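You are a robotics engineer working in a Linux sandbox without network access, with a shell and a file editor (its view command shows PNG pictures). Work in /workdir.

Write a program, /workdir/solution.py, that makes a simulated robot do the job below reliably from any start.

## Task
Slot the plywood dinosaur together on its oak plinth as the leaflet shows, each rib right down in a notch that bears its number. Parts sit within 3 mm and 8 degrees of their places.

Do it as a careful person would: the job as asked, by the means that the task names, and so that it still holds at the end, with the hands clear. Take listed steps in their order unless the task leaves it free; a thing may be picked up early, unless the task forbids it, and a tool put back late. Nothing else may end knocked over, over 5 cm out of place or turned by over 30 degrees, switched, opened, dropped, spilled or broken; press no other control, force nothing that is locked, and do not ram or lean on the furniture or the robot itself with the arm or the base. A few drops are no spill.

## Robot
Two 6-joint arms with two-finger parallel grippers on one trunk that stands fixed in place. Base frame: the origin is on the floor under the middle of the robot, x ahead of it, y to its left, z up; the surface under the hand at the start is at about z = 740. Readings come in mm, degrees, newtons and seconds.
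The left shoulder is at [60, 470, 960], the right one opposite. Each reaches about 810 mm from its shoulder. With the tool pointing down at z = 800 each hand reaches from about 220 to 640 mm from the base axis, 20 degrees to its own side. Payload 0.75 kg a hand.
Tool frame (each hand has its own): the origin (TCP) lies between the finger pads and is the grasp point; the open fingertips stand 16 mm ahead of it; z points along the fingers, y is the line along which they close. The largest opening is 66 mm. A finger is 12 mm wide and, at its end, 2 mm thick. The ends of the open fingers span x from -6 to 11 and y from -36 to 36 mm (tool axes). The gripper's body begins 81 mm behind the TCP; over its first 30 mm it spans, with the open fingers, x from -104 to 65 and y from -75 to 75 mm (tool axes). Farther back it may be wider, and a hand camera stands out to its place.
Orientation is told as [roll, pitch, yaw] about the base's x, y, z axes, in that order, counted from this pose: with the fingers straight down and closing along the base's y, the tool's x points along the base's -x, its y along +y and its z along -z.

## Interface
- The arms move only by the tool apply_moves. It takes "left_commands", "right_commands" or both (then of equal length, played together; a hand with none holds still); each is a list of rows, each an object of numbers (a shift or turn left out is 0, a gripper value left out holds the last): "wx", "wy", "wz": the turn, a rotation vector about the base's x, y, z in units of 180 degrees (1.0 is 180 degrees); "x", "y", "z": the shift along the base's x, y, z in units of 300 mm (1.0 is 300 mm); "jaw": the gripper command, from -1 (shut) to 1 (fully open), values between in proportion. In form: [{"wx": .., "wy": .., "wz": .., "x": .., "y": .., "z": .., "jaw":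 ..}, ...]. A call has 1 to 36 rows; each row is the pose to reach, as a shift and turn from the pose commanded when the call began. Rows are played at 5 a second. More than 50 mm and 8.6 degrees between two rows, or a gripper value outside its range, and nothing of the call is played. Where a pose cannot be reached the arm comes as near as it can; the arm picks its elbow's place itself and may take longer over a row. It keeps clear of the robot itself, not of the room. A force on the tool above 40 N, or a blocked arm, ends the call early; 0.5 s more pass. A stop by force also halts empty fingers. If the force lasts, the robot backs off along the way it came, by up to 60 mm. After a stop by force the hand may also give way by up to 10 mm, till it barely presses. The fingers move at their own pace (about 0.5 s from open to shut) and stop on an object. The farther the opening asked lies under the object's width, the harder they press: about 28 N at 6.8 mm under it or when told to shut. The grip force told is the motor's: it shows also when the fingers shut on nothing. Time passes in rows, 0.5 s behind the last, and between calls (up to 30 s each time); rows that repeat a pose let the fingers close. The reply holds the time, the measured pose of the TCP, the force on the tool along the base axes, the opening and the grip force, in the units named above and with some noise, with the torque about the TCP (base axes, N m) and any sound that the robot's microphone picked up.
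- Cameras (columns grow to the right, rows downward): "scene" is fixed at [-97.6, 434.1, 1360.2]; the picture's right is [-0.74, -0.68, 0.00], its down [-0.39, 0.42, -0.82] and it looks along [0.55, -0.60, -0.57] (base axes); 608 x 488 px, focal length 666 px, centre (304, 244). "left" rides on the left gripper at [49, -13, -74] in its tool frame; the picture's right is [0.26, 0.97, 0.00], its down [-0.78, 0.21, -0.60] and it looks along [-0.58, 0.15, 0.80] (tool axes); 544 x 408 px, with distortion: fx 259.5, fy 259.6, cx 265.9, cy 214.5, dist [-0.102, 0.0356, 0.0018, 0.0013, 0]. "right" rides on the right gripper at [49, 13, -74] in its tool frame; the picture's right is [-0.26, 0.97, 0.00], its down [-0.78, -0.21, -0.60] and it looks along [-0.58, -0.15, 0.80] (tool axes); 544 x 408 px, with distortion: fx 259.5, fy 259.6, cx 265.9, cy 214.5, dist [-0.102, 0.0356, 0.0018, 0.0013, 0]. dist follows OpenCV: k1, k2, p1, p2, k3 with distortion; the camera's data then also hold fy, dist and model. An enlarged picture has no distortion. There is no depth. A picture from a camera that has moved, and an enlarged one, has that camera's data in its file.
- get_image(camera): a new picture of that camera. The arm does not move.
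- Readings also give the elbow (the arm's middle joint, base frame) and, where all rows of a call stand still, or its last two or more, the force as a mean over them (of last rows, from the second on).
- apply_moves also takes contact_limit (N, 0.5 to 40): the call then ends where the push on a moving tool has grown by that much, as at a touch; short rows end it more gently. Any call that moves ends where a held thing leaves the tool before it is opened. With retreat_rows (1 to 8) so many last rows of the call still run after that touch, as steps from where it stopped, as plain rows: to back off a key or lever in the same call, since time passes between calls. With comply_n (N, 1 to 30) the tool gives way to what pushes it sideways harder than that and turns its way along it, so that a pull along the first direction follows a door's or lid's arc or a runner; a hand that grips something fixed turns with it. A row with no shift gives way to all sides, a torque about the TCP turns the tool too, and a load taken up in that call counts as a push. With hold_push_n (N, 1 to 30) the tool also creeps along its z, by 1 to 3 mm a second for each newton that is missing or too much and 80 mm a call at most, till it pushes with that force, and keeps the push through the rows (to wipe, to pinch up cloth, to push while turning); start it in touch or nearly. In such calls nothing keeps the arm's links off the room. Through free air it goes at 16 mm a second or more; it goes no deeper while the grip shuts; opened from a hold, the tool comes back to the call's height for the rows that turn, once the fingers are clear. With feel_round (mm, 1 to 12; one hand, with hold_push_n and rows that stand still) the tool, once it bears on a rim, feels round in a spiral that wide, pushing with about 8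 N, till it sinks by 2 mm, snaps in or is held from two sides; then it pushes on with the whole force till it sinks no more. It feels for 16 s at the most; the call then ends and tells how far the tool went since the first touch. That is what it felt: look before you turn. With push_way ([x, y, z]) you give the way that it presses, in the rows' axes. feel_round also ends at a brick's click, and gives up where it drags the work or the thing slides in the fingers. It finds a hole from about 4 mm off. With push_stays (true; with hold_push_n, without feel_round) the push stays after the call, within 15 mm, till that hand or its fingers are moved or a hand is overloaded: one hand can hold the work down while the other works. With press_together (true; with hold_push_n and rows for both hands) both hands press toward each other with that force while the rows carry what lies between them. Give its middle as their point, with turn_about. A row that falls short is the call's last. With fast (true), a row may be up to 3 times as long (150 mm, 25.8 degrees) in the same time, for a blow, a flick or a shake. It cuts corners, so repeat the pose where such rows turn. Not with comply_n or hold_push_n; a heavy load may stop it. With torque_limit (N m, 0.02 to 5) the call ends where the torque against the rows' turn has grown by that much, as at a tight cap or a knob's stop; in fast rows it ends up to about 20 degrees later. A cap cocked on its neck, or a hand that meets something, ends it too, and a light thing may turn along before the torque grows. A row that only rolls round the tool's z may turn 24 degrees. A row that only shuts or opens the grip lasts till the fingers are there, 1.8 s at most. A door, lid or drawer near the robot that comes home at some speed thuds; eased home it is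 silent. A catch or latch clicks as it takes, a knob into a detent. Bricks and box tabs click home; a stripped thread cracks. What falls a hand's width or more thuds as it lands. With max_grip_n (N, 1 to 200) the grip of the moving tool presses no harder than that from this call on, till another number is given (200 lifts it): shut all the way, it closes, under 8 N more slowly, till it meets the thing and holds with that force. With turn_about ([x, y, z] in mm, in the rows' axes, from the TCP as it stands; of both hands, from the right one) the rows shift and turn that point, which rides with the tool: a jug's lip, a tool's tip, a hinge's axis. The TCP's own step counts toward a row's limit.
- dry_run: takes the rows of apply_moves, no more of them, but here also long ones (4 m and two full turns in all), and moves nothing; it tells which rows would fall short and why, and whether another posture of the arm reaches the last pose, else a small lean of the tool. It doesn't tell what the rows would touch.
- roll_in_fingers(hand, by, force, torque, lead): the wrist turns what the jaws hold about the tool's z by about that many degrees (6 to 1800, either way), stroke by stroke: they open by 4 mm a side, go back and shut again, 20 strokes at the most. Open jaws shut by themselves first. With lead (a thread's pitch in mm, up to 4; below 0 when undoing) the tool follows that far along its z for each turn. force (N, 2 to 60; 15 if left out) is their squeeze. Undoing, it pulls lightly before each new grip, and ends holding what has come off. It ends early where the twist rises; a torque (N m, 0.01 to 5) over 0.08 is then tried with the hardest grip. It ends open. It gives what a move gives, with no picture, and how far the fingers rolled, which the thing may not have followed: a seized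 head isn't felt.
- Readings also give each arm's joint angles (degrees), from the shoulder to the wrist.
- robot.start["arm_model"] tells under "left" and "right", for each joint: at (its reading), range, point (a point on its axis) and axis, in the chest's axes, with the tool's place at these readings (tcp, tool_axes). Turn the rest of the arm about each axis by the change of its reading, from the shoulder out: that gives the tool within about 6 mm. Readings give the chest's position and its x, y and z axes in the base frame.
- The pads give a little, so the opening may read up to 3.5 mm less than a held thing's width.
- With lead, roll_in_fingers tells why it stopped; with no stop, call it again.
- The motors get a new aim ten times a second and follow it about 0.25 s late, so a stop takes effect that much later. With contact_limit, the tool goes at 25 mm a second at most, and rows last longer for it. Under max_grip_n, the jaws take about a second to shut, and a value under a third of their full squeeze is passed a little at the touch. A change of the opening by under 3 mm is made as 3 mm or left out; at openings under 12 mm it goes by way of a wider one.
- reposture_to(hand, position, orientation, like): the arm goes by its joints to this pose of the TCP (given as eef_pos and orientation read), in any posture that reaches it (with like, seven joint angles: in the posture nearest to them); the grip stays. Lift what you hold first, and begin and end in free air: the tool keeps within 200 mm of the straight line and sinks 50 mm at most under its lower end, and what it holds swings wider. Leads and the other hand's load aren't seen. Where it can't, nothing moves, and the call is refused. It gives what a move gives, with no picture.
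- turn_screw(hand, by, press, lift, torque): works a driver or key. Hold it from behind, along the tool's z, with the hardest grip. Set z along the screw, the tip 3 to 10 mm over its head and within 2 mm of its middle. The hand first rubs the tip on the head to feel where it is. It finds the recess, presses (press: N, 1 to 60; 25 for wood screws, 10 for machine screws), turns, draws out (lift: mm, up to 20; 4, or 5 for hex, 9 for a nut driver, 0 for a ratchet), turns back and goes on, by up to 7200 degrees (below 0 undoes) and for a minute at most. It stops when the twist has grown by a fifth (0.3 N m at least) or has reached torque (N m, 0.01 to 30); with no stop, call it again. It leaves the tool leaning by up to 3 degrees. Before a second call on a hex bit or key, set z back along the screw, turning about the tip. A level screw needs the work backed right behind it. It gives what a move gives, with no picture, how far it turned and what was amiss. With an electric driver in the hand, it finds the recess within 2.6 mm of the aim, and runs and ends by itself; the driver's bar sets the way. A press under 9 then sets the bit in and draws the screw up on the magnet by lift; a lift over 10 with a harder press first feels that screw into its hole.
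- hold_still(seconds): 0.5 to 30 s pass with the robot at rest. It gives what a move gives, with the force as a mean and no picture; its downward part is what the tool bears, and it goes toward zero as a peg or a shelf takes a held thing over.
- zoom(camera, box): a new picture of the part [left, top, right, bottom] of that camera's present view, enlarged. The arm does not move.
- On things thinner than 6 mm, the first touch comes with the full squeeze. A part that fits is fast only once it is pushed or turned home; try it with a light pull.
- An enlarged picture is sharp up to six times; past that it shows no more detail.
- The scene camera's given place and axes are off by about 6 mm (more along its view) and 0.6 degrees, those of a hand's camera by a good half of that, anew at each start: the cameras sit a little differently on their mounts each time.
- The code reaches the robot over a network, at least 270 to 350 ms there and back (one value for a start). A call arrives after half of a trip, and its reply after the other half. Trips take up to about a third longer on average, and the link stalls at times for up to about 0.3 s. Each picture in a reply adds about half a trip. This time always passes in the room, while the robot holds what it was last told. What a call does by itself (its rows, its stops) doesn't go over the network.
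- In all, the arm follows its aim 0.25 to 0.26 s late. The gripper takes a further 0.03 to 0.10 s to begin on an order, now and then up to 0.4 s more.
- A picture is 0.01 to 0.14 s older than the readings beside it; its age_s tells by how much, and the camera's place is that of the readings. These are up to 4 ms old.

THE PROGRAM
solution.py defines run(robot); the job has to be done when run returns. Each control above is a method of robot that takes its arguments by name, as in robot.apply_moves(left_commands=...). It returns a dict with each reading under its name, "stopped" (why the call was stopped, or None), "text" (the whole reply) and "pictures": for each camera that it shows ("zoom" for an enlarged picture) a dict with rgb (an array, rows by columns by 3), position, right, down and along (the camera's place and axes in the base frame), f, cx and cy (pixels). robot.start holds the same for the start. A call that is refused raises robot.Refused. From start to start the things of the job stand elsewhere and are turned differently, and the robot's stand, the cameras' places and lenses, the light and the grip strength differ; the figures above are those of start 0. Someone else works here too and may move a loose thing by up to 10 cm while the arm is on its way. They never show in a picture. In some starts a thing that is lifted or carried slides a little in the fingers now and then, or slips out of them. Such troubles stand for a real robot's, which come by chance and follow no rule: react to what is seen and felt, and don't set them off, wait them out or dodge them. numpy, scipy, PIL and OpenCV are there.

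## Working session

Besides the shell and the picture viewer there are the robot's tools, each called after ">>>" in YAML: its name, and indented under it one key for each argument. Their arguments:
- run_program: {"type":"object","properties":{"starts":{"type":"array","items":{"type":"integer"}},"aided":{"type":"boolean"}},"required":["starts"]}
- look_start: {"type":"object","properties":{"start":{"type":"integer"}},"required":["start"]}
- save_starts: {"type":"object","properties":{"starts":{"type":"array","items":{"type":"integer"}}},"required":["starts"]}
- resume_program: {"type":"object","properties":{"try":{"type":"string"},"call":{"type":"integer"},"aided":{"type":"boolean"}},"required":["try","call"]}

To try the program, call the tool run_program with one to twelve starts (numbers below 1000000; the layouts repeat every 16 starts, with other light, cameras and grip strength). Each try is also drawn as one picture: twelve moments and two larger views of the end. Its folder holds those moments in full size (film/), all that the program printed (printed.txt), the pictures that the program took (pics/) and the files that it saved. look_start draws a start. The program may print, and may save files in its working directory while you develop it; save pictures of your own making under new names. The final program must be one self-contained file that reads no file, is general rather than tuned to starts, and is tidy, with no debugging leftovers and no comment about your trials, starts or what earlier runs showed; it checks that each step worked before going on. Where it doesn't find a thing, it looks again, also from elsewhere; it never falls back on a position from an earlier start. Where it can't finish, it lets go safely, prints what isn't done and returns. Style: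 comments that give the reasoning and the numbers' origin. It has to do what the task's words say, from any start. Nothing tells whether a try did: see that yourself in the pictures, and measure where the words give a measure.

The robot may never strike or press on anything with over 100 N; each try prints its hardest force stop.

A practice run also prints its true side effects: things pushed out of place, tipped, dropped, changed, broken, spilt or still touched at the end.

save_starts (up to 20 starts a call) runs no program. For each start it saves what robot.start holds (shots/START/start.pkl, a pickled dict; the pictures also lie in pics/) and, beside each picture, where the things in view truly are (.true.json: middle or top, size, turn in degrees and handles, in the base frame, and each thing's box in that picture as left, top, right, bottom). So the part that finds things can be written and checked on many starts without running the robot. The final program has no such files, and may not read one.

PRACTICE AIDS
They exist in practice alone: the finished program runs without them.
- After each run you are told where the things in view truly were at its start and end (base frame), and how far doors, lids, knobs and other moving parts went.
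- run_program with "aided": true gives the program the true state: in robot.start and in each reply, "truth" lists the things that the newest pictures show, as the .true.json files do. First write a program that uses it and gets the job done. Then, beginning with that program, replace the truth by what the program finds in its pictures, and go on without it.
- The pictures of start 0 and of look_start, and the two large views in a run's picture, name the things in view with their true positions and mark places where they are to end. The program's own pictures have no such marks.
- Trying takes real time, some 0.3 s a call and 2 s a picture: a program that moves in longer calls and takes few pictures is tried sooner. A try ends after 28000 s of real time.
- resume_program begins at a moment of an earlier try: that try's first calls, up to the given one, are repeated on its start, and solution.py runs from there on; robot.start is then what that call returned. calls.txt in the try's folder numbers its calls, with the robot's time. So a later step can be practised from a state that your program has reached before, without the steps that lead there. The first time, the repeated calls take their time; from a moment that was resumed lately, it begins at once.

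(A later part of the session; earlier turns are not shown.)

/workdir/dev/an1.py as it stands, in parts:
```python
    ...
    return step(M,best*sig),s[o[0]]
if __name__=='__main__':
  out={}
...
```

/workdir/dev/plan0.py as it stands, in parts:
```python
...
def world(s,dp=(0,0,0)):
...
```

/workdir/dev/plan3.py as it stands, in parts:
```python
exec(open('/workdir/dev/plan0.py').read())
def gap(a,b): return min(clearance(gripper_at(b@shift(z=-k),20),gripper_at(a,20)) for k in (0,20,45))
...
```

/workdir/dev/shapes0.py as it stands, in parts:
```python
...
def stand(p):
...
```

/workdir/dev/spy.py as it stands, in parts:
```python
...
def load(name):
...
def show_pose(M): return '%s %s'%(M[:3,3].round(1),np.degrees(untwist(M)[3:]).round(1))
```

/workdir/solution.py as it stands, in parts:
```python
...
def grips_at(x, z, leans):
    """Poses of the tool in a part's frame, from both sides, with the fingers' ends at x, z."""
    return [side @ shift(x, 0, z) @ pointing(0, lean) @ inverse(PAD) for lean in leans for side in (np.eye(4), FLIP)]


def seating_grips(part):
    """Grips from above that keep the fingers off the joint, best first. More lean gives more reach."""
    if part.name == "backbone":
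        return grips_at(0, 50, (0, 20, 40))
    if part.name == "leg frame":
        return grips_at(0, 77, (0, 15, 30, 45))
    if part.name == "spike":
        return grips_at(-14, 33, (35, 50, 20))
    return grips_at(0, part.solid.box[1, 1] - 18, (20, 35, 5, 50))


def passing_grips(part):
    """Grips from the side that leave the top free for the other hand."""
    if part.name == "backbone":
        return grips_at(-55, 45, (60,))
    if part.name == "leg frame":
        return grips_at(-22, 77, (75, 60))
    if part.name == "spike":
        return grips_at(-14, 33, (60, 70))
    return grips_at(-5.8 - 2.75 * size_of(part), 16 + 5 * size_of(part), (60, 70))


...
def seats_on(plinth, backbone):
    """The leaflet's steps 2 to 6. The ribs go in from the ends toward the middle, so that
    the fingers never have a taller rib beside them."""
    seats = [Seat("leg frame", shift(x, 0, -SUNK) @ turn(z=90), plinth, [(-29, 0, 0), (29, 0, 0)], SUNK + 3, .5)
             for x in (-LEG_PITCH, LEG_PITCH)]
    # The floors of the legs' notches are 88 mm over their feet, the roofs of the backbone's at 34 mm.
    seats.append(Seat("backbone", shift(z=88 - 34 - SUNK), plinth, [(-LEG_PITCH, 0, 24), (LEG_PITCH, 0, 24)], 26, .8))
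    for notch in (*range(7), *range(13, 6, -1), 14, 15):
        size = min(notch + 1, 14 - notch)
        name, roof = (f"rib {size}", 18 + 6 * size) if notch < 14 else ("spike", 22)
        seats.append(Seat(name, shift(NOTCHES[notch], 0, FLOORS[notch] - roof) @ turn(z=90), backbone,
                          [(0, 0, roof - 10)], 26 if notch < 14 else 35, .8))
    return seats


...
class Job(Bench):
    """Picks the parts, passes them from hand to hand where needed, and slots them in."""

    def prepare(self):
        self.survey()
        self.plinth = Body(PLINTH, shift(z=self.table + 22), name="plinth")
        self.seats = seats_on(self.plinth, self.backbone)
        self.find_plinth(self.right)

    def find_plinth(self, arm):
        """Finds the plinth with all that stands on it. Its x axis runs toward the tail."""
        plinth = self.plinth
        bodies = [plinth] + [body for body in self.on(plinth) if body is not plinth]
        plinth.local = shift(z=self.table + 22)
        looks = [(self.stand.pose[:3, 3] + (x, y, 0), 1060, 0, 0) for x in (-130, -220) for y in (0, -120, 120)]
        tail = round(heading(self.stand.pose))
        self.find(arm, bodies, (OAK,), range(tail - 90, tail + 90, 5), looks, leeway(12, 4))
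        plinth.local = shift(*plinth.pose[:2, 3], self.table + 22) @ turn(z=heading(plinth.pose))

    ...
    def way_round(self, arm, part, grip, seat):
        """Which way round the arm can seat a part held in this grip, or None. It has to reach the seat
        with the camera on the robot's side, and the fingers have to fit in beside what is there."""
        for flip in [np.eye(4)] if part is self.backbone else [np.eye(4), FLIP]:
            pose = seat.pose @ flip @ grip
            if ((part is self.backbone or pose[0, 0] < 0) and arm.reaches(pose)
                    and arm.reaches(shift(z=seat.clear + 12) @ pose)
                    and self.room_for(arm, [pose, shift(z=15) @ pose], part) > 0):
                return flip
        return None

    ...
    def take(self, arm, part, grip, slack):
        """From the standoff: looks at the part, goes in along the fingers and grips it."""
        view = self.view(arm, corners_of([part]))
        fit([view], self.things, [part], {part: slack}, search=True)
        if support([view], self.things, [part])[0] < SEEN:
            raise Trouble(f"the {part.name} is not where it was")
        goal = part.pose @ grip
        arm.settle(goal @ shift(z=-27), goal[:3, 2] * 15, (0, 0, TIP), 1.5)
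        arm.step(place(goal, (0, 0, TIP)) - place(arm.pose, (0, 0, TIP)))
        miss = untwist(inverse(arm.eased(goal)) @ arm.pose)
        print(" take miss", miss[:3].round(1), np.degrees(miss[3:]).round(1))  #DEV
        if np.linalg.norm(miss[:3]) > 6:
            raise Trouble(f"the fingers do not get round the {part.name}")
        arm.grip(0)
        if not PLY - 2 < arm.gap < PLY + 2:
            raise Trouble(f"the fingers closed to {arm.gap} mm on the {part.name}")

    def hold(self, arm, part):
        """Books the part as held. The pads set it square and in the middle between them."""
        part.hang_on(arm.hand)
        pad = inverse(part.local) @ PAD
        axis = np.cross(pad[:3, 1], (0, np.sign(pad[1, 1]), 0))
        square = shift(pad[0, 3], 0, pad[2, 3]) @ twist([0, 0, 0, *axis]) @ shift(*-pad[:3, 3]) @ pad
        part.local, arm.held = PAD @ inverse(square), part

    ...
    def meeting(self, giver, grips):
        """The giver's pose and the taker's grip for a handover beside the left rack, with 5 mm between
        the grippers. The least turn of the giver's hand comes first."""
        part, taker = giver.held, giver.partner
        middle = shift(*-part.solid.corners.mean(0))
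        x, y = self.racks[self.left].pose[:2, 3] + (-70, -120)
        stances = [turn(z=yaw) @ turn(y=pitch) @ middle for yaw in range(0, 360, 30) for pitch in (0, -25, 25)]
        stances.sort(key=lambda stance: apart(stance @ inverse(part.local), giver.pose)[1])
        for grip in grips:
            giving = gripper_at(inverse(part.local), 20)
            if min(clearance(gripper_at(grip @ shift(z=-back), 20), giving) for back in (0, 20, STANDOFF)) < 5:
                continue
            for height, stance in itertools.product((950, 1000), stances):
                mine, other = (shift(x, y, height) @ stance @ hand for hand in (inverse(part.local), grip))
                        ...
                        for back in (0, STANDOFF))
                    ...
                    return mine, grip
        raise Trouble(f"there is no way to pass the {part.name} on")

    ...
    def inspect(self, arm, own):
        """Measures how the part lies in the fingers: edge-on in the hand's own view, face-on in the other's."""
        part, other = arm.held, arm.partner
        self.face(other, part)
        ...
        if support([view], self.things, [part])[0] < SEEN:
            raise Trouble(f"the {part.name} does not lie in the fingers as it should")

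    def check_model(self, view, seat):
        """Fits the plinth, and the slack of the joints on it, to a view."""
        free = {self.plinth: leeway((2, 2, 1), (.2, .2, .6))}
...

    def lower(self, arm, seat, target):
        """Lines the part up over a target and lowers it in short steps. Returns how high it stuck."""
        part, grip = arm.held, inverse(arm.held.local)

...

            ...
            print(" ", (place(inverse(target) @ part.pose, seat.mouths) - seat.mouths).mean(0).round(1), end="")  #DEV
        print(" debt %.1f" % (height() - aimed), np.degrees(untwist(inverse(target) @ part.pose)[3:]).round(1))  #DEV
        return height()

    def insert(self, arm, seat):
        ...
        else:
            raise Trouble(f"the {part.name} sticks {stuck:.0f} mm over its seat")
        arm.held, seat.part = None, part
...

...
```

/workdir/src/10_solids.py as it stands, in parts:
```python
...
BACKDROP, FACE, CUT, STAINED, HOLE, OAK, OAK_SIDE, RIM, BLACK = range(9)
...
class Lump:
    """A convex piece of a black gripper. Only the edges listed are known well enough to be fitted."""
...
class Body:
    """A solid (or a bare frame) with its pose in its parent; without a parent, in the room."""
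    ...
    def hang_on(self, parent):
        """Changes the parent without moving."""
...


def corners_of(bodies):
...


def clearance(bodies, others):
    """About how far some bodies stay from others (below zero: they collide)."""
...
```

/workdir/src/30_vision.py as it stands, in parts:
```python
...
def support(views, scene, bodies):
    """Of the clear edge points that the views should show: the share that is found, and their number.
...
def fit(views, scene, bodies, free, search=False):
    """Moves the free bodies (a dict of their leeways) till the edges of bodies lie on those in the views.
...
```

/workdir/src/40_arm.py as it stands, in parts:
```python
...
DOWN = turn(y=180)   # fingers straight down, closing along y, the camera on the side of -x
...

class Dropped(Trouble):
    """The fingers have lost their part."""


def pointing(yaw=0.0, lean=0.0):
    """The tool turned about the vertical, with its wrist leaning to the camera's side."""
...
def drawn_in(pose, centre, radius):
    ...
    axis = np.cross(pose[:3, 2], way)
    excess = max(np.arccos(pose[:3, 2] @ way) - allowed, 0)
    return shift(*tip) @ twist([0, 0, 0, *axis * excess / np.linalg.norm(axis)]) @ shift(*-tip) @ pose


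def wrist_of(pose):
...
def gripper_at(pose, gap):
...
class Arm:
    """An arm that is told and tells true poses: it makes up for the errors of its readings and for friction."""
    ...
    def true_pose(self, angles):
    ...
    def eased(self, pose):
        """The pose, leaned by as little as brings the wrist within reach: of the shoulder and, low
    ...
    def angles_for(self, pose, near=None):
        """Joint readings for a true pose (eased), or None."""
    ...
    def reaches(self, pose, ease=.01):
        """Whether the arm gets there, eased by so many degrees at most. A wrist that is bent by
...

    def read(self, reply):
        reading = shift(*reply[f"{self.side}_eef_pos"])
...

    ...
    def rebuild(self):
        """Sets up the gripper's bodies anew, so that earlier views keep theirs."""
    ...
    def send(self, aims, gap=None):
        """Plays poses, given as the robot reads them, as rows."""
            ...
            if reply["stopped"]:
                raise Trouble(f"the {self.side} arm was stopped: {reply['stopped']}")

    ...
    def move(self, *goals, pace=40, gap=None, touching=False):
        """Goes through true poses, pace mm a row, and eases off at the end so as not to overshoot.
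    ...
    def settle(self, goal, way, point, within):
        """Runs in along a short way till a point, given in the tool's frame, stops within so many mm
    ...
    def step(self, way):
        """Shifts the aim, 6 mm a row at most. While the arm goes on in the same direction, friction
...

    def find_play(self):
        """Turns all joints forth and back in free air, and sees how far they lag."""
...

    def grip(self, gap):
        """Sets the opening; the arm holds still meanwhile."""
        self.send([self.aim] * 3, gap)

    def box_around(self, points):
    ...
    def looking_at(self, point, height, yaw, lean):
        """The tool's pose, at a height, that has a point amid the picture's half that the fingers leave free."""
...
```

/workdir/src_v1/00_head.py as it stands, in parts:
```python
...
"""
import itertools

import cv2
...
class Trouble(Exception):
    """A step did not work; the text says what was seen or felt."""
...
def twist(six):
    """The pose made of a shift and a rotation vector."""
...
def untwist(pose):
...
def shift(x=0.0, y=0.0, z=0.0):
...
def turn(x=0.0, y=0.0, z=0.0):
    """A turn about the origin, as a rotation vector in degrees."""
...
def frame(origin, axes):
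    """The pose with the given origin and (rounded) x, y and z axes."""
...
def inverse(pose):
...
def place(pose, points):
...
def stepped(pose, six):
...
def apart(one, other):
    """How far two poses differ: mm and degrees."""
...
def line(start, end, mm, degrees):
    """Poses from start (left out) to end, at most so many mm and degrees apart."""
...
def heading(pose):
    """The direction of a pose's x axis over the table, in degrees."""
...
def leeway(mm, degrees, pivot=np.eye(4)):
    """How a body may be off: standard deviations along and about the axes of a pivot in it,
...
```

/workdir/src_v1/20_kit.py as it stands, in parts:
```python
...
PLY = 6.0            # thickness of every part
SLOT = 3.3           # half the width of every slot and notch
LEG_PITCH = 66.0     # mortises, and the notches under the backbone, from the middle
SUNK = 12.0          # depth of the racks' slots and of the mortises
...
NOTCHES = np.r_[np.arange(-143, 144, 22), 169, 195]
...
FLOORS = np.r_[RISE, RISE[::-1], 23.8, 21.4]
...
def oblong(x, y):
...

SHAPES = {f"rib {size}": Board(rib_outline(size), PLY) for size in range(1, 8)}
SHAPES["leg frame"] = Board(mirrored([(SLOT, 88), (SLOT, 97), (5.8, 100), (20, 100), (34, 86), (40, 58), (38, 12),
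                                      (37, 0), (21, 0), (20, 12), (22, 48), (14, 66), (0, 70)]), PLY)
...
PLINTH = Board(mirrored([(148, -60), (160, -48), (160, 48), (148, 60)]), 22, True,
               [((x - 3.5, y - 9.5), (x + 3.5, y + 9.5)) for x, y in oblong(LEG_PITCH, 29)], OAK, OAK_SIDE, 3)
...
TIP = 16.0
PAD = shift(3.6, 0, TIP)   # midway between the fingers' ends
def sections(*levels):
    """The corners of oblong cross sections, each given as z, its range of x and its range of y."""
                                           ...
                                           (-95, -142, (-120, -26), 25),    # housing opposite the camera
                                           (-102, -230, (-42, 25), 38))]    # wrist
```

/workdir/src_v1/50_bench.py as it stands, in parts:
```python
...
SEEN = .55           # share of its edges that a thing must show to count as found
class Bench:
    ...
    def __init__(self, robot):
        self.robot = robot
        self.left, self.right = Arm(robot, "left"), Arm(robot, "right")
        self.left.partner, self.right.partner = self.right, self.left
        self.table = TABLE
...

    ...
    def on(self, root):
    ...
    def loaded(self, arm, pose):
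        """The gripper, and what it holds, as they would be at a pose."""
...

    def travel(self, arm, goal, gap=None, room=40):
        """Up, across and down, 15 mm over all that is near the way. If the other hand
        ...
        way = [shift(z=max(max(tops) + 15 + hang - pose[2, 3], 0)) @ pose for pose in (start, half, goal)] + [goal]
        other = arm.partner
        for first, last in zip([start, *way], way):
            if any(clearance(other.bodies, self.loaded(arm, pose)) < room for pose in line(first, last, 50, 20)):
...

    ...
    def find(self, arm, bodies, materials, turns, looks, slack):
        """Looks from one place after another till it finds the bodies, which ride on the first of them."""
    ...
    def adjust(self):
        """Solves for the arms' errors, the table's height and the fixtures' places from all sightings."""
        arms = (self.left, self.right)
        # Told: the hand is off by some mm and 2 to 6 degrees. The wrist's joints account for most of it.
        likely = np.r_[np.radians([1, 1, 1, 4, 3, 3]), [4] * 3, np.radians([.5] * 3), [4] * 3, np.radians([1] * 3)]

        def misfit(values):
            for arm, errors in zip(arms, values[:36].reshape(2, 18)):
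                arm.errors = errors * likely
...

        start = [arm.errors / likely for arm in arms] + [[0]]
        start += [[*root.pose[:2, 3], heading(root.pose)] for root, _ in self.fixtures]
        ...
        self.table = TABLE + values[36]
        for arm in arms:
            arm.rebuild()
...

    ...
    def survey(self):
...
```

```bash
cd /workdir && cat > src/60_job.py <<'E'
# ---------------------------------------------------------------- grips and seats

FLIP = turn(z=180)   # all parts but the backbone look the same when turned round
AJAR = 13.0          # the opening round a part: 3.5 mm a side, and slim enough between ribs 22 mm apart
STANDOFF = 45.0      # the fingers come in, and draw back, by this much along their own length
HANDOVER = 5.0       # the cost of a handover; a degree of skew in a grip costs 1


def grips_at(x, z, leans):
    """Poses of the tool in a part's frame, from both sides, with the fingers' ends at x, z."""
    return [side @ shift(x, 0, z) @ pointing(0, lean) @ inverse(PAD) for lean in leans for side in (np.eye(4), FLIP)]


def seating_grips(name):
    """Grips from above that keep the fingers off the joint, best first. More lean gives more reach."""
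    if name == "backbone":
        return grips_at(0, 50, (0, 20, 40))
    if name == "leg frame":
        return grips_at(0, 77, (0, 15, 30, 45))
    if name == "spike":
        return grips_at(-14, 33, (35, 50, 20))
    return grips_at(0, SHAPES[name].box[1, 1] - 18, (20, 35, 5, 50))


def passing_grips(name):
    """Grips from the side that leave the top free for the other hand."""
    if name == "backbone":
        return grips_at(-55, 45, (60,))
    if name == "leg frame":
        return grips_at(-23, 77, (60, 70))
    if name == "spike":
        return grips_at(-14, 33, (60, 70))
    size = int(name[-1])
    return grips_at(-5.8 - 2.75 * size, 16 + 5 * size, (50, 60, 70))


def between(holding, coming):
    """How far a gripper that comes in to one grip stays from the gripper that has the other."""
    holder = gripper_at(holding, 20)
    return min(clearance(gripper_at(coming @ shift(z=-back), 20), holder) for back in (0, STANDOFF / 2, STANDOFF))


@functools.cache
def grip_table(name):
    """All grips on a kind of part, and the cost of a handover from each to each."""
    grips = seating_grips(name) + passing_grips(name)
    return grips, np.where([[between(one, other) > 9 for other in grips] for one in grips], HANDOVER, np.inf)


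class Seat(Body):
    """Where a part belongs. The mouths are the points of the part that enter first. They can touch
    nothing while the part is higher than clear, and are lined up to within so many mm."""

    def __init__(self, name, local, parent, mouths, clear, within):
        super().__init__(None, local, parent, name)
        self.mouths, self.clear, self.within = np.array(mouths, float), clear, within
        self.part, self.tries = None, 0


def seats_on(plinth, backbone):
    """The leaflet's steps 2 to 6. The ribs go in from the ends toward the middle, so that
    the fingers never have a taller rib beside them."""
    seats = [Seat("leg frame", shift(x, 0, -SUNK) @ turn(z=90), plinth, [(-29, 0, 0), (29, 0, 0)], SUNK + 3, .5)
             for x in (-LEG_PITCH, LEG_PITCH)]
    # The floors of the legs' notches are 88 mm over their feet, the roofs of the backbone's at 34 mm.
    seats.append(Seat("backbone", shift(z=88 - 34 - SUNK), plinth, [(-LEG_PITCH, 0, 24), (LEG_PITCH, 0, 24)], 26, .8))
    for notch in (*range(7), *range(13, 6, -1), 14, 15):
        size = min(notch + 1, 14 - notch)
        name, roof = (f"rib {size}", 18 + 6 * size) if notch < 14 else ("spike", 22)
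        seats.append(Seat(name, shift(NOTCHES[notch], 0, FLOORS[notch] - roof) @ turn(z=90), backbone,
                          [(0, 0, roof - 10)], 26 if notch < 14 else 35, .8))
    return seats


# ---------------------------------------------------------------- the job

class Moved(Trouble):
    """The plinth is not where it was."""


class Job(Bench):
    """Picks the parts, passes them from hand to hand where needed, and slots them in."""

    def prepare(self):
        self.survey()
        self.plinth = Body(PLINTH, shift(z=self.table + 22), name="plinth")
        self.seats = seats_on(self.plinth, self.backbone)
        self.find_plinth()

    def find_plinth(self):
        """Finds the plinth with all that stands on it. Its x axis runs toward the tail."""
        plinth, arm = self.plinth, self.right
        bodies = [plinth] + [body for body in self.on(plinth) if body is not plinth]
        # The backbone is too long to be swung round in front of the leaflet.
        yaw = heading(arm.pose @ inverse(DOWN)) if arm.held is self.backbone else 0
        looks = [(self.stand.pose[:3, 3] + (x, y, 0), 1060, yaw, 0) for x in (-130, -220) for y in (0, -120, 120)]
        tail = round(heading(self.stand.pose))
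        self.find(arm, bodies, (OAK,), range(tail - 90, tail + 90, 5), looks, leeway((12, 12, 1), (.3, .3, 4)))
        plinth.local = shift(*plinth.pose[:2, 3], self.table + 22) @ turn(z=heading(plinth.pose))

    # Choosing arms and grips.

    def room_for(self, arm, poses, part, gap=AJAR, others=None):
        """How far gripper and forearm would stay from the table and from other things than the part."""
        others = [body for body in (self.things if others is None else others) if body is not part]
        limbs = [arm.limb_at(pose, gap) for pose in poses]
        return min(min(clearance(lumps, others), corners_of(lumps)[:, 2].min() - self.table) for lumps in limbs)

    def way_round(self, arm, part, grip, seat):
        """Which way round the arm can seat a part held in this grip, or None. It has to reach the seat
        with the camera on the robot's side, and the fingers have to fit in beside what is there."""
        for flip in [np.eye(4)] if part is self.backbone else [np.eye(4), FLIP]:
            pose = seat.pose @ flip @ grip
            if ((part is self.backbone or pose[0, 0] < 0) and arm.reaches(pose)
                    and arm.reaches(shift(z=seat.clear + 12) @ pose)
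                    and self.room_for(arm, [pose, shift(z=15) @ pose], part) > 0):
                return flip
        return None

    def costs(self, part, seat):
        """For each arm and grip, the cost of getting the part from there into the seat. A grip costs 2
        for each rank; the left arm 1 more, since the plinth lies on the right arm's side."""
        grips, handovers = grip_table(part.name)
        direct = {arm: np.full(len(grips), np.inf) for arm in self.arms}
        for arm, (rank, grip) in itertools.product(self.arms, enumerate(seating_grips(part.name))):
            if self.way_round(arm, part, grip, seat) is not None:
                direct[arm][rank] = rank // 2 * 2 + (arm is self.left)
        costs = direct
        for _ in range(3):
            costs = {arm: np.minimum(direct[arm], (handovers + costs[arm.partner]).min(1)) for arm in self.arms}
        return costs

    def pick_cost(self, arm, part, grip):
        """The skew that the arm needs to reach a part, and more for a tight or low approach. The fingers
        pinch with their very ends, so they take up to 10 degrees of skew."""
        pose = part.pose @ grip
        poses = [pose @ shift(z=-STANDOFF)] + [shift(z=height) @ pose for height in (0, 12, 25, 40)]
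        if not all(arm.reaches(pose, ease=10) for pose in poses[:2]):
            return np.inf
        room = self.room_for(arm, poses, part)
        if room < .5 or self.room_for(arm, poses, part, others=self.on(self.plinth)) < 10:
            return np.inf
        return sum(apart(arm.eased(pose), pose)[1] for pose in poses[:2]) + max(3 - room, 0) + pose[2, 2]

    def can_seat(self, arm, seat):
        part, grip = arm.held, inverse(arm.held.local)
        return (any(np.all(np.less(apart(grip @ PAD, good @ PAD), (7, 12))) for good in seating_grips(part.name))
                and self.way_round(arm, part, grip, seat) is not None)

    # Taking parts.

    def take(self, arm, part, grip, slack):
        """From the standoff: looks at the part, goes in along the fingers and grips it."""
        view = self.view(arm, corners_of([part]))
        fit([view], self.things, [part], {part: slack}, search=True)
        if support([view], self.things, [part])[0] < SEEN - .1:
            raise Trouble(f"the {part.name} is not where it was")
        goal = part.pose @ grip
        arm.settle(goal @ shift(z=-27), arm.eased(goal)[:3, 2] * 15, (0, 0, TIP), 1.5)
        arm.step_into(goal)
        miss = untwist(inverse(arm.eased(goal)) @ arm.pose)
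        print(" take miss", miss[:3].round(1), np.degrees(miss[3:]).round(1))  #DEV
        if np.linalg.norm(miss[:3]) > 6:
            raise Trouble(f"the fingers do not get round the {part.name}")
        arm.grip(0)
        if not PLY - 2 < arm.gap < PLY + 2:
            raise Trouble(f"the fingers closed to {arm.gap} mm on the {part.name}")

    def hold(self, arm, part):
        """Books the part as held. The pads set it square and in the middle between them."""
        part.hang_on(arm.hand)
        pad = inverse(part.local) @ PAD
        axis = np.cross(pad[:3, 1], (0, np.sign(pad[1, 1]), 0))
        square = shift(pad[0, 3], 0, pad[2, 3]) @ twist([0, 0, 0, *axis]) @ shift(*-pad[:3, 3]) @ pad
        part.local, arm.held = PAD @ inverse(square), part

    def choose(self, part, seat):
        """The arm and grip that start the cheapest way of a part to its seat."""
        costs, grips = self.costs(part, seat), grip_table(part.name)[0]
        options = [(cost + self.pick_cost(arm, part, grip), arm, grip)
                   for arm in self.arms for cost, grip in zip(costs[arm], grips) if cost < np.inf]
        cost, arm, grip = min(options, key=lambda option: option[0], default=(np.inf, None, None))
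        if cost == np.inf:
            raise Trouble(f"there is no way to take the {part.name} to its seat")
        return arm, grip

    def pick(self, part, seat):
        arm, grip = self.choose(part, seat)
        self.travel(arm, part.pose @ grip @ shift(z=-STANDOFF), AJAR)
        self.take(arm, part, grip, leeway((2.5, 1.2, .8), (1.5, .5, .5)))
        along = part.pose[:3, 0]
        self.hold(arm, part)
        arm.move(shift(z=17) @ arm.pose, pace=7, touching=True)
        # The model's head or tail may hang over the rack; then the part leaves sideways.
        rises = {aside: [Body(part.solid, shift(*along * aside + (0, 0, z)) @ part.pose) for z in range(0, 100, 10)]
                 for aside in (0, 25, -25)}
        aside = max(rises, key=lambda aside: min(clearance(rises[aside], self.on(self.plinth)), 10))
        if aside:
            arm.move(shift(*along * aside) @ arm.pose, pace=10, touching=True)

    def meeting(self, giver, grips):
        """The giver's pose and the taker's grip for a handover beside the left rack, with 5 mm between
        the grippers. The least turn of the giver's hand comes first."""
        part, taker = giver.held, giver.partner
        middle = shift(*-part.solid.corners.mean(0))
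        x, y = self.racks[self.left].pose[:2, 3] + (-70, -120)
        stances = [turn(z=yaw) @ turn(y=pitch) @ middle for yaw in range(0, 360, 30) for pitch in (0, -25, 25)]
        stances.sort(key=lambda stance: apart(stance @ inverse(part.local), giver.pose)[1])
        for grip in grips:
            if between(inverse(part.local), grip) < 5:
                continue
            for height, stance in itertools.product((950, 1000, 1050), stances):
                mine, other = (shift(x, y, height) @ stance @ hand for hand in (inverse(part.local), grip))
                if (all(arm.reaches(pose @ shift(z=-back)) for arm, pose in ((giver, mine), (taker, other))
                        for back in (0, 100))
                        and min(self.room_for(giver, [mine], part), self.room_for(taker, [other], part)) > 25
                        and self.room_over(Body(part.solid, mine @ part.local), part) > 20):
                    return mine, grip
        raise Trouble(f"there is no way to pass the {part.name} on")

    def room_over(self, body, part):
        return clearance([body], [other for other in self.things if other is not part])

    def next_grips(self, giver, seat):
        """The grips in which the other hand could take the part on, cheapest first."""
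        costs, grips = self.costs(giver.held, seat)[giver.partner], grip_table(giver.held.name)[0]
        return [grips[rank] for rank in np.argsort(costs, kind="stable") if costs[rank] < np.inf]

    def hand_over(self, giver, seat):
        part, taker = giver.held, giver.partner
        pose, grip = self.meeting(giver, self.next_grips(giver, seat))
        self.travel(giver, pose)
        standoff = part.pose @ grip @ shift(z=-STANDOFF)
        self.travel(taker, standoff @ shift(z=-50), 20, room=10)
        taker.move(standoff, pace=25)
        self.take(taker, part, grip, leeway((2, 1.5, 2), (1, 3, 1), inverse(part.local) @ PAD @ part.local))
        giver.held = None
        self.hold(taker, part)
        giver.grip(20)
        giver.move(giver.pose @ shift(z=-30), giver.pose @ shift(z=-100), pace=20, touching=True)

    # Measuring.

    def facing(self, holder, pose):
        """Where the other hand's camera faces the part that the holder would have at a pose,
        as near and as squarely as it can; or None."""
        arm, part = holder.partner, Body(holder.held.solid, pose @ holder.held.local)
        middle = corners_of([part]).mean(0)
        normal = part.pose[:3, 1] * np.sign(part.pose[:3, 1] @ (middle - arm.pivots[0]))
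        yaw = np.degrees(np.arctan2(normal[1], normal[0]))
        stations = itertools.product((60, 75, 90, 110, 130), (0, 20, -20, 40, -40, 60, -60))
        for height, aslant in sorted(stations, key=lambda station: station[0] + abs(station[1])):
            station = arm.looking_at(middle, middle[2] + height, yaw + aslant, 60)
            if (arm.reaches(station) and self.room_for(arm, [station], holder.held, 66) > 30
                    and clearance(gripper_at(station, 66), self.loaded(holder, pose)) > 45):
                return station
        return None

    def showing(self, arm, pose):
        """A pose for the holder, as near to the given one as the other hand can face, and that hand's pose."""
        way = np.subtract((400, 0), pose[:2, 3])
        for share in np.linspace(0, 1, 7):
            shown = shift(*way * share) @ pose
            if share:
                shown = shift(z=max(self.lift_for(arm, [shown]) - shown[2, 3], 0)) @ shown
            station = self.facing(arm, shown) if arm.reaches(shown, ease=20) else None
            if station is not None:
                return shown, station
        raise Trouble(f"the {arm.partner.side} camera cannot face the {arm.held.name}")

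    def inspect(self, arm):
        """Measures how the part lies in the fingers: edge-on in the hand's own view, face-on in the other's."""
        part, other = arm.held, arm.partner
        shown, station = self.showing(arm, arm.pose)
        if apart(shown, arm.pose)[0] > 1:
            self.travel(arm, shown)
        self.travel(other, station, 66, room=10)
        points = np.vstack([corners_of([part]), place(arm.pose, [(0, 0, -5)])])
        own, view = self.view(arm, points), self.view(other, points)
        pad = inverse(part.local) @ PAD
        fit([view], self.things, [part], {part: leeway((3, .5, 3), (.3, 3, .3), pad)}, search=True)
        fit([view, own], self.things, [part, *arm.bodies[:2]],
            {part: leeway((2, .3, 2), (.7, 2, .7), pad), other.hand: leeway(1, .15)})
        if support([view], self.things, [part])[0] < SEEN:
            raise Trouble(f"the {part.name} does not lie in the fingers as it should")

    def check_model(self, view):
        """Fits the plinth, and the slack of the joints on it, to a view."""
        free = {self.plinth: leeway((2, 2, 1), (.2, .2, .6))}
        for seat in self.seats[:3]:
            if seat.part:
                free[seat.part] = leeway((.6, .3, .2), (.6, .2, .3))
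        bodies = self.on(self.plinth)
        fit([view], self.things, bodies, free)
        if support([view], self.things, bodies)[0] < SEEN - .1:
            raise Moved("the plinth is not where it was")

    # Slotting parts in.

    def lower(self, arm, seat, target):
        """Lines the part up over a target and lowers it in short steps. Returns how high it stuck."""
        part, grip = arm.held, inverse(arm.held.local)

        def height():
            return (place(part.pose, seat.mouths) - place(target, seat.mouths))[:, 2].mean()

        arm.move(shift(z=seat.clear + 14) @ target @ grip, pace=10)
        mouth = place(part.local, seat.mouths.mean(0))
        arm.settle(shift(z=seat.clear) @ target @ grip, (0, 0, -12), mouth, seat.within)
        # The arm is soft, about 1.5 N a mm: it falls behind where the part meets something.
        # The last 2.5 mm get less of a push, since the backbone's ends would tip under it.
        aimed = height()
        while .7 < height() < aimed + (5 if height() > 2.5 else 2):
            down = np.clip(height(), 1.5, 4)
            aimed -= down
            arm.step((0, 0, -down))
            print(" ", (place(inverse(target) @ part.pose, seat.mouths) - seat.mouths).mean(0).round(1), end="")  #DEV
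        print(" debt %.1f" % (height() - aimed), np.degrees(untwist(inverse(target) @ part.pose)[3:]).round(1))  #DEV
        return height()

    def overview(self, arm, seat, flip):
        """The pose from which the hand's camera looks down on a seat, with its load clear of the model."""
        part, spot = arm.held, place(seat.pose, seat.mouths.mean(0))
        yaw = heading(seat.pose @ flip @ inverse(part.local) @ inverse(DOWN))
        height = corners_of(self.on(self.plinth))[:, 2].max() + part.solid.box[1, 1] + 25
        return arm.looking_at(spot, max(height, 930), yaw, 0)

    def insert(self, arm, seat):
        part = arm.held
        flip = self.way_round(arm, part, inverse(part.local), seat)
        self.travel(arm, self.overview(arm, seat, flip))
        self.check_model(self.view(arm))
        self.inspect(arm)
        if not self.can_seat(arm, seat):
            raise Trouble(f"the {part.name} has slid too far in the fingers")
        self.travel(arm, shift(z=seat.clear + 25) @ seat.pose @ flip @ inverse(part.local))
        around = place(seat.pose, [(x, y, seat.mouths[0, 2]) for x, y in oblong(50, 50)])
        own = self.view(arm, np.vstack([corners_of([part]), around]))
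        fit([own], self.things, [part], {part: leeway((.5, .3, .5), .4, inverse(part.local) @ PAD)})
        self.check_model(own)
        # A joint takes a part that is up to 0.9 mm off; the search beside it widens from try to try.
        seat.tries += 1
        for aside in np.multiply((0, 1, -1), min(.35 + .35 * seat.tries, 1.4)):
            stuck = self.lower(arm, seat, seat.pose @ flip @ shift(y=aside))
            if stuck < 3:
                break
            arm.move(shift(z=seat.clear + 8 - stuck) @ arm.pose, pace=6, touching=True)
        else:
            raise Trouble(f"the {part.name} sticks {stuck:.0f} mm over its seat")
        arm.held, seat.part = None, part
        part.parent, part.local = seat.parent, seat.local @ flip
        arm.grip(AJAR)
        arm.move(arm.pose @ shift(z=-STANDOFF), pace=12, touching=True)
        view = self.view(arm, np.vstack([corners_of([part]), around]))
        self.check_model(view)
        fit([view], self.things, [part], {part: leeway(1, 1.5, shift(*seat.mouths.mean(0)))})

    def holder(self):
        return next((arm for arm in self.arms if arm.held), None)

    def part_for(self, seat):
        """The nearest part of the seat's kind that has no seat yet."""
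        seated = [other.part for other in self.seats]
        parts = [part for part in [*self.parts, self.backbone] if part.name == seat.name and part not in seated]
        return min(parts, key=lambda part: apart(part.pose, seat.pose)[0])

    def fill(self, seat):
        """Gets a part into the seat, going on from wherever the last attempt ended."""
        if not self.holder():
            self.pick(self.part_for(seat), seat)
        for _ in range(4):
            if self.can_seat(self.holder(), seat):
                return self.insert(self.holder(), seat)
            self.hand_over(self.holder(), seat)
        raise Trouble(f"no grip on the {seat.name} suits its seat")

    def recover(self, trouble):
        """Gets the hands into free air after a step has failed, and looks for what is amiss."""
        for arm in self.arms:
            if not arm.held and self.room_for(arm, [arm.pose], None, arm.gap) < 20:
                arm.grip(max(arm.gap, AJAR))
                arm.move(arm.pose @ shift(z=-STANDOFF), pace=12, touching=True)
        if isinstance(trouble, Moved):
            self.find_plinth()
        elif self.holder():
            arm = self.holder()
            self.travel(arm, shift(z=max(self.lift_for(arm, [arm.pose]) - arm.pose[2, 3], 0)) @ arm.pose)
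            self.inspect(arm)


E
python3 - <<'E'
p='/workdir/src/00_head.py'; s=open(p).read()
s=s.replace("import itertools\n","import functools\nimport itertools\n"); open(p,'w').write(s)
p='/workdir/src/20_kit.py'; s=open(p).read()
s=s.replace('''                                           (-102, -230, (-42, 25), 38))]    # wrist
''','''                                           (-102, -230, (-42, 25), 38))]    # wrist
LIMB = Lump(sections((0, (-40, 40), (-40, 40)), (300, (-40, 40), (-40, 40))))   # the forearm, from the wrist
'''); open(p,'w').write(s)
p='/workdir/src/40_arm.py'; s=open(p).read()
s=s.replace('''    def read(self, reply):''','''    def limb_at(self, pose, gap):
        """The gripper at a pose (eased), and the forearm. That is laid straight from the wrist
        toward the shoulder, which errs on the safe side since the elbow is above that line."""
        pose = self.eased(pose)
        along = self.pivots[1] - wrist_of(pose)
        along /= np.linalg.norm(along)
        level = np.cross((0, 0, 1), along)
        return gripper_at(pose, gap) + [Body(LIMB, frame(wrist_of(pose), [level, np.cross(along, level), along]))]

    def read(self, reply):''')
s=s.replace('''    def find_play(self):''','''    def step_into(self, goal):
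        """Like step, to a pose nearby. At the end of its reach the tool has to lean on the way."""
        goal = self.eased(goal)
        lean = untwist(goal @ inverse(self.eased(self.pose @ shift(z=.1))))[3:] * 0
        self.step(place(goal, (0, 0, TIP)) - place(self.pose, (0, 0, TIP)))

    def find_play(self):''')
open(p,'w').write(s)
E
```

```text
(no output)
```

```bash
cd /workdir && python3 - <<'E'
p='/workdir/src/40_arm.py'; s=open(p).read()
a=s.index('    def step_into'); b=s.index('    def find_play')
s=s[:a]+s[b:]
s=s.replace('''        """Sets the opening; the arm holds still meanwhile."""
        self.send([self.aim] * 3, gap)
''','''        """Sets the opening; the arm holds still meanwhile. The jolt of
        the pads on a part that cannot give way may stop the first call."""
        try:
            self.send([self.aim] * 3, gap)
        except Stopped:
            self.send([self.aim] * 3, gap)
''')
s=s.replace('''class Dropped(Trouble):''','''class Stopped(Trouble):
    """An arm has met with too much force."""


class Dropped(Trouble):''')
s=s.replace('''raise Trouble(f"the {self.side} arm was stopped''','''raise Stopped(f"the {self.side} arm was stopped''')
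open(p,'w').write(s)

p='/workdir/src/50_bench.py'; s=open(p).read()
s=s.replace('''        self.left, self.right = Arm(robot, "left"), Arm(robot, "right")
''','''        self.left, self.right = self.arms = Arm(robot, "left"), Arm(robot, "right")
''')
a=s.index('    def travel'); b=s.index('        other = arm.partner\n        for first')
s=s[:a]+'''    def raised(self, arm, poses, swept=()):
        """The poses, raised where needed till gripper and load pass 15 mm over all that is near them
        or near the swept poses."""
        loads = [corners_of(self.loaded(arm, pose)) for pose in [*poses, *swept]]
        hang = max(load[0, 2] - load[:, 2].min() for load in loads) + TIP
        plan = np.vstack([load[load[:, 2] < load[:, 2].min() + 100, :2] for load in loads])
        tops = [self.table]
        for body in self.things:
            corners = corners_of([body])
            near = ((plan > corners[:, :2].min(0) - 40) & (plan < corners[:, :2].max(0) + 40)).all(1)
            if body is not arm.held and near.any():
                tops.append(corners[:, 2].max())
        return [shift(z=max(max(tops) + 15 + hang - pose[2, 3], 0)) @ pose for pose in poses]

    def travel(self, arm, goal, gap=None, room=40):
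        """Up, across and down. If the other hand is nearer to the way than room, it goes aside first."""
        start, angles = arm.pose, arm.angles_for(goal)
        if angles is None:
            raise Trouble(f"the {arm.side} arm cannot reach {goal[:3, 3].round()}")
        # Halfway, the hand is turned as it is halfway in the joints, so it never winds past their limits.
        half = arm.true_pose((arm.angles + angles) / 2)
        half[:3, 3] = (start[:3, 3] + goal[:3, 3]) / 2
        way = self.raised(arm, [start, half, goal], line(start, half, 40, 20) + line(half, goal, 40, 20)) + [goal]
'''+s[b:]
s=s.replace('''        arms = (self.left, self.right)
''','').replace("zip(arms, values","zip(self.arms, values").replace("for arm in arms]","for arm in self.arms]").replace("for arm in arms:","for arm in self.arms:")
open(p,'w').write(s)

p='/workdir/src/60_job.py'; s=open(p).read()
s=s.replace('''        goal = part.pose @ grip
        arm.settle(goal @ shift(z=-27), arm.eased(goal)[:3, 2] * 15, (0, 0, TIP), 1.5)
        arm.step_into(goal)
        miss = untwist(inverse(arm.eased(goal)) @ arm.pose)
''','''        goal, way = arm.eased(part.pose @ grip), (part.pose @ grip)[:3, 2]
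        arm.settle(shift(*-27 * way) @ goal, 15 * way, (0, 0, TIP), 1.5)
        arm.step(place(goal, (0, 0, TIP)) - place(arm.pose, (0, 0, TIP)))
        miss = untwist(inverse(goal) @ arm.pose)
''')
a=s.index('    def showing'); b=s.index('    def inspect')
s=s[:a]+'''    def showing(self, arm):
        """A pose for the holder, as near to its own as the other hand can face, and that hand's pose."""
        way = np.subtract((400, 0), arm.pose[:2, 3])
        for yaw, share in itertools.product((0, 45, -45, 90, -90), np.linspace(0, 1, 7)):
            shown = stepped(arm.pose, np.r_[way * share, 0, 0, 0, np.radians(yaw)])
            shown, = self.raised(arm, [shown])
            station = self.facing(arm, shown) if arm.reaches(shown, ease=3) else None
            if station is not None:
                return shown, station
        raise Trouble(f"the {arm.partner.side} camera cannot face the {arm.held.name}")

'''+s[b:]
s=s.replace("self.showing(arm, arm.pose)","self.showing(arm)")
s=s.replace('''            arm = self.holder()
            self.travel(arm, shift(z=max(self.lift_for(arm, [arm.pose]) - arm.pose[2, 3], 0)) @ arm.pose)
            self.inspect(arm)
''','''            self.inspect(self.holder())

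    def complete(self, seat):
        trouble = None
        for _ in range(8):
            try:
                if trouble:
                    self.recover(trouble)
                return seat.part or self.fill(seat)
            except Dropped:  #DEV
                raise  #DEV
            except Trouble as new:
                trouble = new
                print(f"{seat.name}: {trouble}")
        raise trouble
''')
open(p,'w').write(s)
E
cat > dev/plan4.py <<'E'
exec(open('/workdir/dev/plan0.py').read())
def put(arm,pose):
    a=arm.angles_for(pose)
    if a is None: raise Trouble('unreach %s %s'%(arm.side,show_pose(pose)))
    arm.angles=a; arm.rebuild()
def sim(b):
    # kinematic stand-in for the robot
    for arm in b.arms:
        def move(*goals,pace=40,gap=None,touching=False,arm=arm):
            arm.angles=arm.plan(goals,pace)[-1]; arm.gap=arm.gap if gap is None else gap; arm.rebuild()
        arm.move=move
    out=[]
    for k,seat in enumerate(b.seats):
        try:
            part=b.part_for(seat); arm,grip=b.choose(part,seat); G=grip_table(part.name)[0]
            idx=lambda g:[i for i,x in enumerate(G) if x is g][0]
            s=('' if part.parent is not b.racks[b.left] else '*')+arm.side[0]+str(idx(grip))+('~%.0f'%apart(arm.eased(part.pose@grip),part.pose@grip)[1]).replace('~0','')
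            b.travel(arm,part.pose@grip@shift(z=-STANDOFF),AJAR); arm.move(part.pose@grip,gap=6); b.hold(arm,part); arm.move(shift(z=17)@arm.pose)
            for _ in range(4):
                if b.can_seat(arm,seat): break
                pose,grip=b.meeting(arm,b.next_grips(arm,seat)); b.travel(arm,pose); t=arm.partner
                b.travel(t,part.pose@grip@shift(z=-95),20,room=10); t.move(part.pose@grip,gap=6); arm.held=None; b.hold(t,part); arm.move(arm.pose@shift(z=-100),gap=20)
                arm=t; s+='>'+arm.side[0]+str(idx(grip))
            flip=b.way_round(arm,part,inverse(part.local),seat); b.travel(arm,b.overview(arm,seat,flip))
            shown,st=b.showing(arm); d=apart(shown,arm.pose)
            if d[0]>1: b.travel(arm,shown); s+='(%.0f)'%d[0] if d[0]>30 else ''
            b.travel(arm.partner,st,66,room=10)
            b.travel(arm,shift(z=seat.clear+25)@seat.pose@flip@inverse(part.local)); arm.move(seat.pose@flip@inverse(part.local))
            arm.held,seat.part=None,part; part.parent,part.local=seat.parent,seat.local@flip
            arm.move(arm.pose@shift(z=-45),gap=13)
        except Trouble as e:
            s='FAIL%d(%s)'%(k,e)
            for a in b.arms: a.held=None; put(a,shift(330, 300 * a.way, 1000) @ pointing(-60 * a.way, 30))
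            seat.part=part; part.parent,part.local=seat.parent,seat.local
        out.append(s)
    return ' '.join(out)
if __name__=='__main__':
  for s in map(int,sys.argv[1:]):
    t=time.time(); b=world(s); print(s,sim(b),'%.0fs'%(time.time()-t),flush=True)
E
(python3 dev/plan4.py 0 1 2 3 4 5 6 7 > /tmp/a.txt 2>&1 & python3 dev/plan4.py 8 9 10 11 12 13 14 15 > /tmp/b.txt 2>&1; wait); cat /tmp/a.txt /tmp/b.txt
```

```text
<string>:582: RuntimeWarning: invalid value encountered in arccos
numpy/linalg/_linalg.py:2431: RuntimeWarning: invalid value encountered in det
  r = _umath_linalg.det(a, signature=signature)
Traceback (most recent call last):
  File "/workdir/dev/plan4.py", line 39, in <module>
    t=time.time(); b=world(s); print(s,sim(b),'%.0fs'%(time.time()-t),flush=True)
                                       ~~~^^^
  File "/workdir/dev/plan4.py", line 15, in sim
    part=b.part_for(seat); arm,grip=b.choose(part,seat); G=grip_table(part.name)[0]
                                    ~~~~~~~~^^^^^^^^^^^
  File "<string>", line 1251, in choose
  File "<string>", line 1209, in pick_cost
  File "<string>", line 1209, in <genexpr>
  File "<string>", line 688, in reaches
  File "<string>", line 72, in apart
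  File "<string>", line 63, in step_to
  File "<string>", line 30, in untwist
  File "scipy/spatial/transform/_rotation.pyx", line 1159, in scipy.spatial.transform._rotation.Rotation.from_matrix
numpy.linalg.LinAlgError: SVD did not converge
<string>:582: RuntimeWarning: invalid value encountered in arccos
numpy/linalg/_linalg.py:2431: RuntimeWarning: invalid value encountered in det
  r = _umath_linalg.det(a, signature=signature)
Traceback (most recent call last):
  File "/workdir/dev/plan4.py", line 39, in <module>
    t=time.time(); b=world(s); print(s,sim(b),'%.0fs'%(time.time()-t),flush=True)
                                       ~~~^^^
  File "/workdir/dev/plan4.py", line 15, in sim
    part=b.part_for(seat); arm,grip=b.choose(part,seat); G=grip_table(part.name)[0]
                                    ~~~~~~~~^^^^^^^^^^^
  File "<string>", line 1250, in choose
  File "<string>", line 1197, in costs
  File "<string>", line 1185, in way_round
  File "<string>", line 688, in reaches
  File "<string>", line 72, in apart
  File "<string>", line 63, in step_to
  File "<string>", line 30, in untwist
  File "scipy/spatial/transform/_rotation.pyx", line 1159, in scipy.spatial.transform._rotation.Rotation.from_matrix
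numpy.linalg.LinAlgError: SVD did not converge
```

```bash
cd /workdir && python3 - <<'E'
p='/workdir/src/40_arm.py'; s=open(p).read()
s=s.replace('''    excess = max(np.arccos(pose[:3, 2] @ way) - allowed, 0)
    return shift(*tip) @ twist([0, 0, 0, *axis * excess / np.linalg.norm(axis)]) @ shift(*-tip) @ pose
''','''    sine = np.linalg.norm(axis) + 1e-9
    excess = max(np.arctan2(sine, pose[:3, 2] @ way) - allowed, 0)
    return shift(*tip) @ twist([0, 0, 0, *axis * excess / sine]) @ shift(*-tip) @ pose
''')
open(p,'w').write(s)
E
export OMP_NUM_THREADS=1 OPENBLAS_NUM_THREADS=1; (python3 dev/plan4.py 0 1 2 3 4 5 6 7 > /tmp/a.txt 2>&1 & python3 dev/plan4.py 8 9 10 11 12 13 14 15 > /tmp/b.txt 2>&1; wait); cat /tmp/a.txt /tmp/b.txt | cut -c1-420
```

```text
0 *l11>r1 r0 r0 *l0 *r2 *l3 *l13>r0 *r2~2 *l11>r0 *l11>r0 r2 r0 r6 r0 r0 r0 r0 r0 *r2 34s
1 *l11>r1 r0 r0 *r0 *r2 *l13>r0 *r2 *r2 *l11>r0 *l11>r0 r3 r0 r6 r0 r0 r0 r0 r0 *r2 29s
2 *l11>r1 r0 r0 *r0 *r2 *r0 *r2 *r0 *l11>r0 r0 r3 r0 r0 r0 r0 r0 *r2 r0 *l3>r2 26s
3 *l5 r0 r0 *l0 *r2 *l0 *l3 FAIL7(the left arm cannot reach [ 385.  149. 1023.]) *l11>r0 *l11>r0 r2 r0 r6 r0 r0 r0 r0 r0 *r2 29s
4 *l11>r1 r0 r0 *r0 *r2 *l13>r0 *l13>r0 *r0 *r2~2 *r2 r3 r0 r6 r0 r0 r0 r0 r0 *r2 29s
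5 *l5 r0 r0 *l0 *l2 *l0 *l3 *l2 *l11>r0 r0 r3 r0 r0 r0 r0 r0 *l11>r0 r0 *r2 29s
6 *l11>r1 r0 r0 *l0 *r2 *l13>r0 *l13>r0 *r2~2 *l11>r0 *l11>r0 r6 r0 r6 r0 r0 r0 r0 r2 *l3>r2 30s
7 *l11>r1 r0 r0 *r0 *r2 *r0 *r2 *r0 *l11>r0 *r2 r3 FAIL11(the left arm cannot reach [ 236. -206. 1089.]) r6 r0 r0 r0 r0 r0 FAIL18(there is no way to take the spike to its seat) 25s
8 *l11~8>r1 r0 r0 *r0 *r2 *l13>r0 *l13>r0 *r2 *l11~1>r0 r0 r6 r0 r0 r0 r0 r1 *l11>r0 r2 *l3>r2 30s
9 *l11~8>r1 r0 r0 *r0 *r2 *l13>r0 *l13>r0 *r2 r1 r0 r6 r0 r0 r0 r0 *l11~1>r0 *l11>r0 r2 *r2 25s
10 *l11>r1 r0 r0 *r0 *r2 *r0 *r2 *r0 *l11>r0 *r2 r6 r0 r6>l13>r0 r0 r0 r0 r0 r2 *l3>r2 26s
11 *l11>r1 r0 r0 *r0 *r2 *r0 *r2 *r0 *l11>r0 *r2 r3 r0 r6 r0 r0 r0 r0 r0 *l3>r2 26s
12 *l11>r1 r0 r0 *l0 *l3 *l0 *l13>r0 *r2~2 *l11>r0 *l11>r0 r6>l13>r0 r0 r6 r0 r0 r0 r0 r4 FAIL18(there is no way to take the spike to its seat) 29s
13 *l11~8>r1 r0 r0 *r0 *r2 *l13>r0 *l13>r0 *r2 r1 r0 r6 r0 r0 r0 r0 *l11~1>r0 *l11>r0 r2 FAIL18(there is no way to take the spike to its seat) 24s
14 *l11>r1 r0 r0 FAIL3(the left arm cannot reach [330. 100. 966.]) *l3 *l2 *l13>r0 *r2~2 *l11>r0 *l11>r0 r2 r0 r6 r0 r0 r0 r0 r2 *l3>r2 30s
15 *l11>r1 r0 r0 *r0 *r2 *l1 *l13>r0 *r2 *l11>r0 *l11>r0 r3 r0 r6 r0 r0 r0 r0 r2 *l3>r2 29s
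```

```bash
cd /workdir && sed -i 's/grips_at(-14, 33, (35, 50, 20))/grips_at(-15.5, 38, (20, 35, 5, 50))/; s/grips_at(-14, 33, (60, 70))/grips_at(-15, 36, (60, 70))/' src/60_job.py && cat > dev/plan5.py <<'E'
__name__='x'
exec(open('/workdir/dev/plan4.py').read())
_plan=Arm.plan
def plan(self,goals,pace):
    try: return _plan(self,goals,pace)
    except Trouble:
        print('start',np.degrees(self.angles).round(),self.pose[:3,3].round())
        for g in goals:
            a=self.angles_for(g); print('  goal',g[:3,3].round(),None if a is None else np.degrees(a).round())
        angles,at=self.angles,self.pose
        for goal in goals:
            for pose in line(at,goal,pace,7):
                last=angles; angles=self.angles_for(pose,angles)
                if angles is None: print('  last',np.degrees(last).round()); raise
            at=goal
Arm.plan=plan
for s in map(int,sys.argv[1:]): print(s,sim(world(s)))
E
export OMP_NUM_THREADS=1 OPENBLAS_NUM_THREADS=1; (python3 dev/plan5.py 3 14 12 > /tmp/a.txt 2>&1 & python3 dev/plan5.py 7 13 > /tmp/b.txt 2>&1; wait); cat /tmp/a.txt /tmp/b.txt | cut -c1-220
```

```text
start [ 53.  47.  62. -20. 100. 145.] [385. 149. 860.]
  goal [ 385.  149. 1023.] None
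  goal [ 369.   28. 1023.] [ 59.  42.  33. -11. 104.  92.]
  goal [ 352.  -93. 1027.] [63. 44. 33.  0. 78. 43.]
  goal [ 352.  -93. 1027.] [63. 44. 33.  0. 78. 43.]
  last [ 53.  42.  47. -23. 119. 137.]
3 *l5 r0 r0 *l0 *r2 *l0 *l3 FAIL7(the left arm cannot reach [ 385.  149. 1023.]) *l11>r0 *l11>r0 r2 r0 r6 r0 r0 r0 r0 r0 *r0
start [ 55.  34.  89. 168. -74. -30.] [325. 153. 825.]
  goal [325. 153. 966.] [ 55.  23.  78. -11.  95. 146.]
  goal [332.  74. 966.] [ 46.   9. 132. 145.  42. -50.]
  goal [339.  -6. 971.] [60. 45. 37.  0. 98. 73.]
  goal [339.  -6. 971.] [60. 45. 37.  0. 98. 73.]
  last [ 56.  -0. 119. 167. -20. -51.]
14 *l11>r1 r0 r0 FAIL3(the left arm cannot reach [330. 100. 966.]) *l3 *l2 *l13>r0 *r2~2 *l11>r0 *l11>r0 r2 r0 r6 r0 r0 r0 r0 r0 *r0
12 *l11>r1 r0 r0 *l0 *l3 *l0 *l13>r0 *r2~2 *l11>r0 *l11>r0 r6>l13>r0 r0 r6 r0 r0 r0 r0 r0 *l1>r10>l11>r0
start [ 69.  41.  45.  27.  39. -31.] [ 260. -206. 1073.]
  goal [ 260. -206. 1089.] [ 69.  41.  40.  25.  42. -29.]
  goal [ 226. -206. 1089.] None
  goal [ 193. -206. 1089.] [-97. -98.  52. 167.  76.  11.]
  goal [ 193. -206. 1075.] [ -97. -100.   55.  167.   76.   11.]
  last [  74.   36.   76.  169.   30. -164.]
7 *l11>r1 r0 r0 *r0 *r2 *r0 *r2 *r0 *l11>r0 *r2 r3 FAIL11(the left arm cannot reach [ 236. -206. 1089.]) r6 r0 r0 r0 r0 r0 *r0
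13 *l11~8>r1 r0 r0 *r0 *r2 *l13>r0 *l13>r0 *r2 r1 r0 r6 r0 r0 r0 r0 *l11~1>r0 *l11>r0 r0 *r0
```

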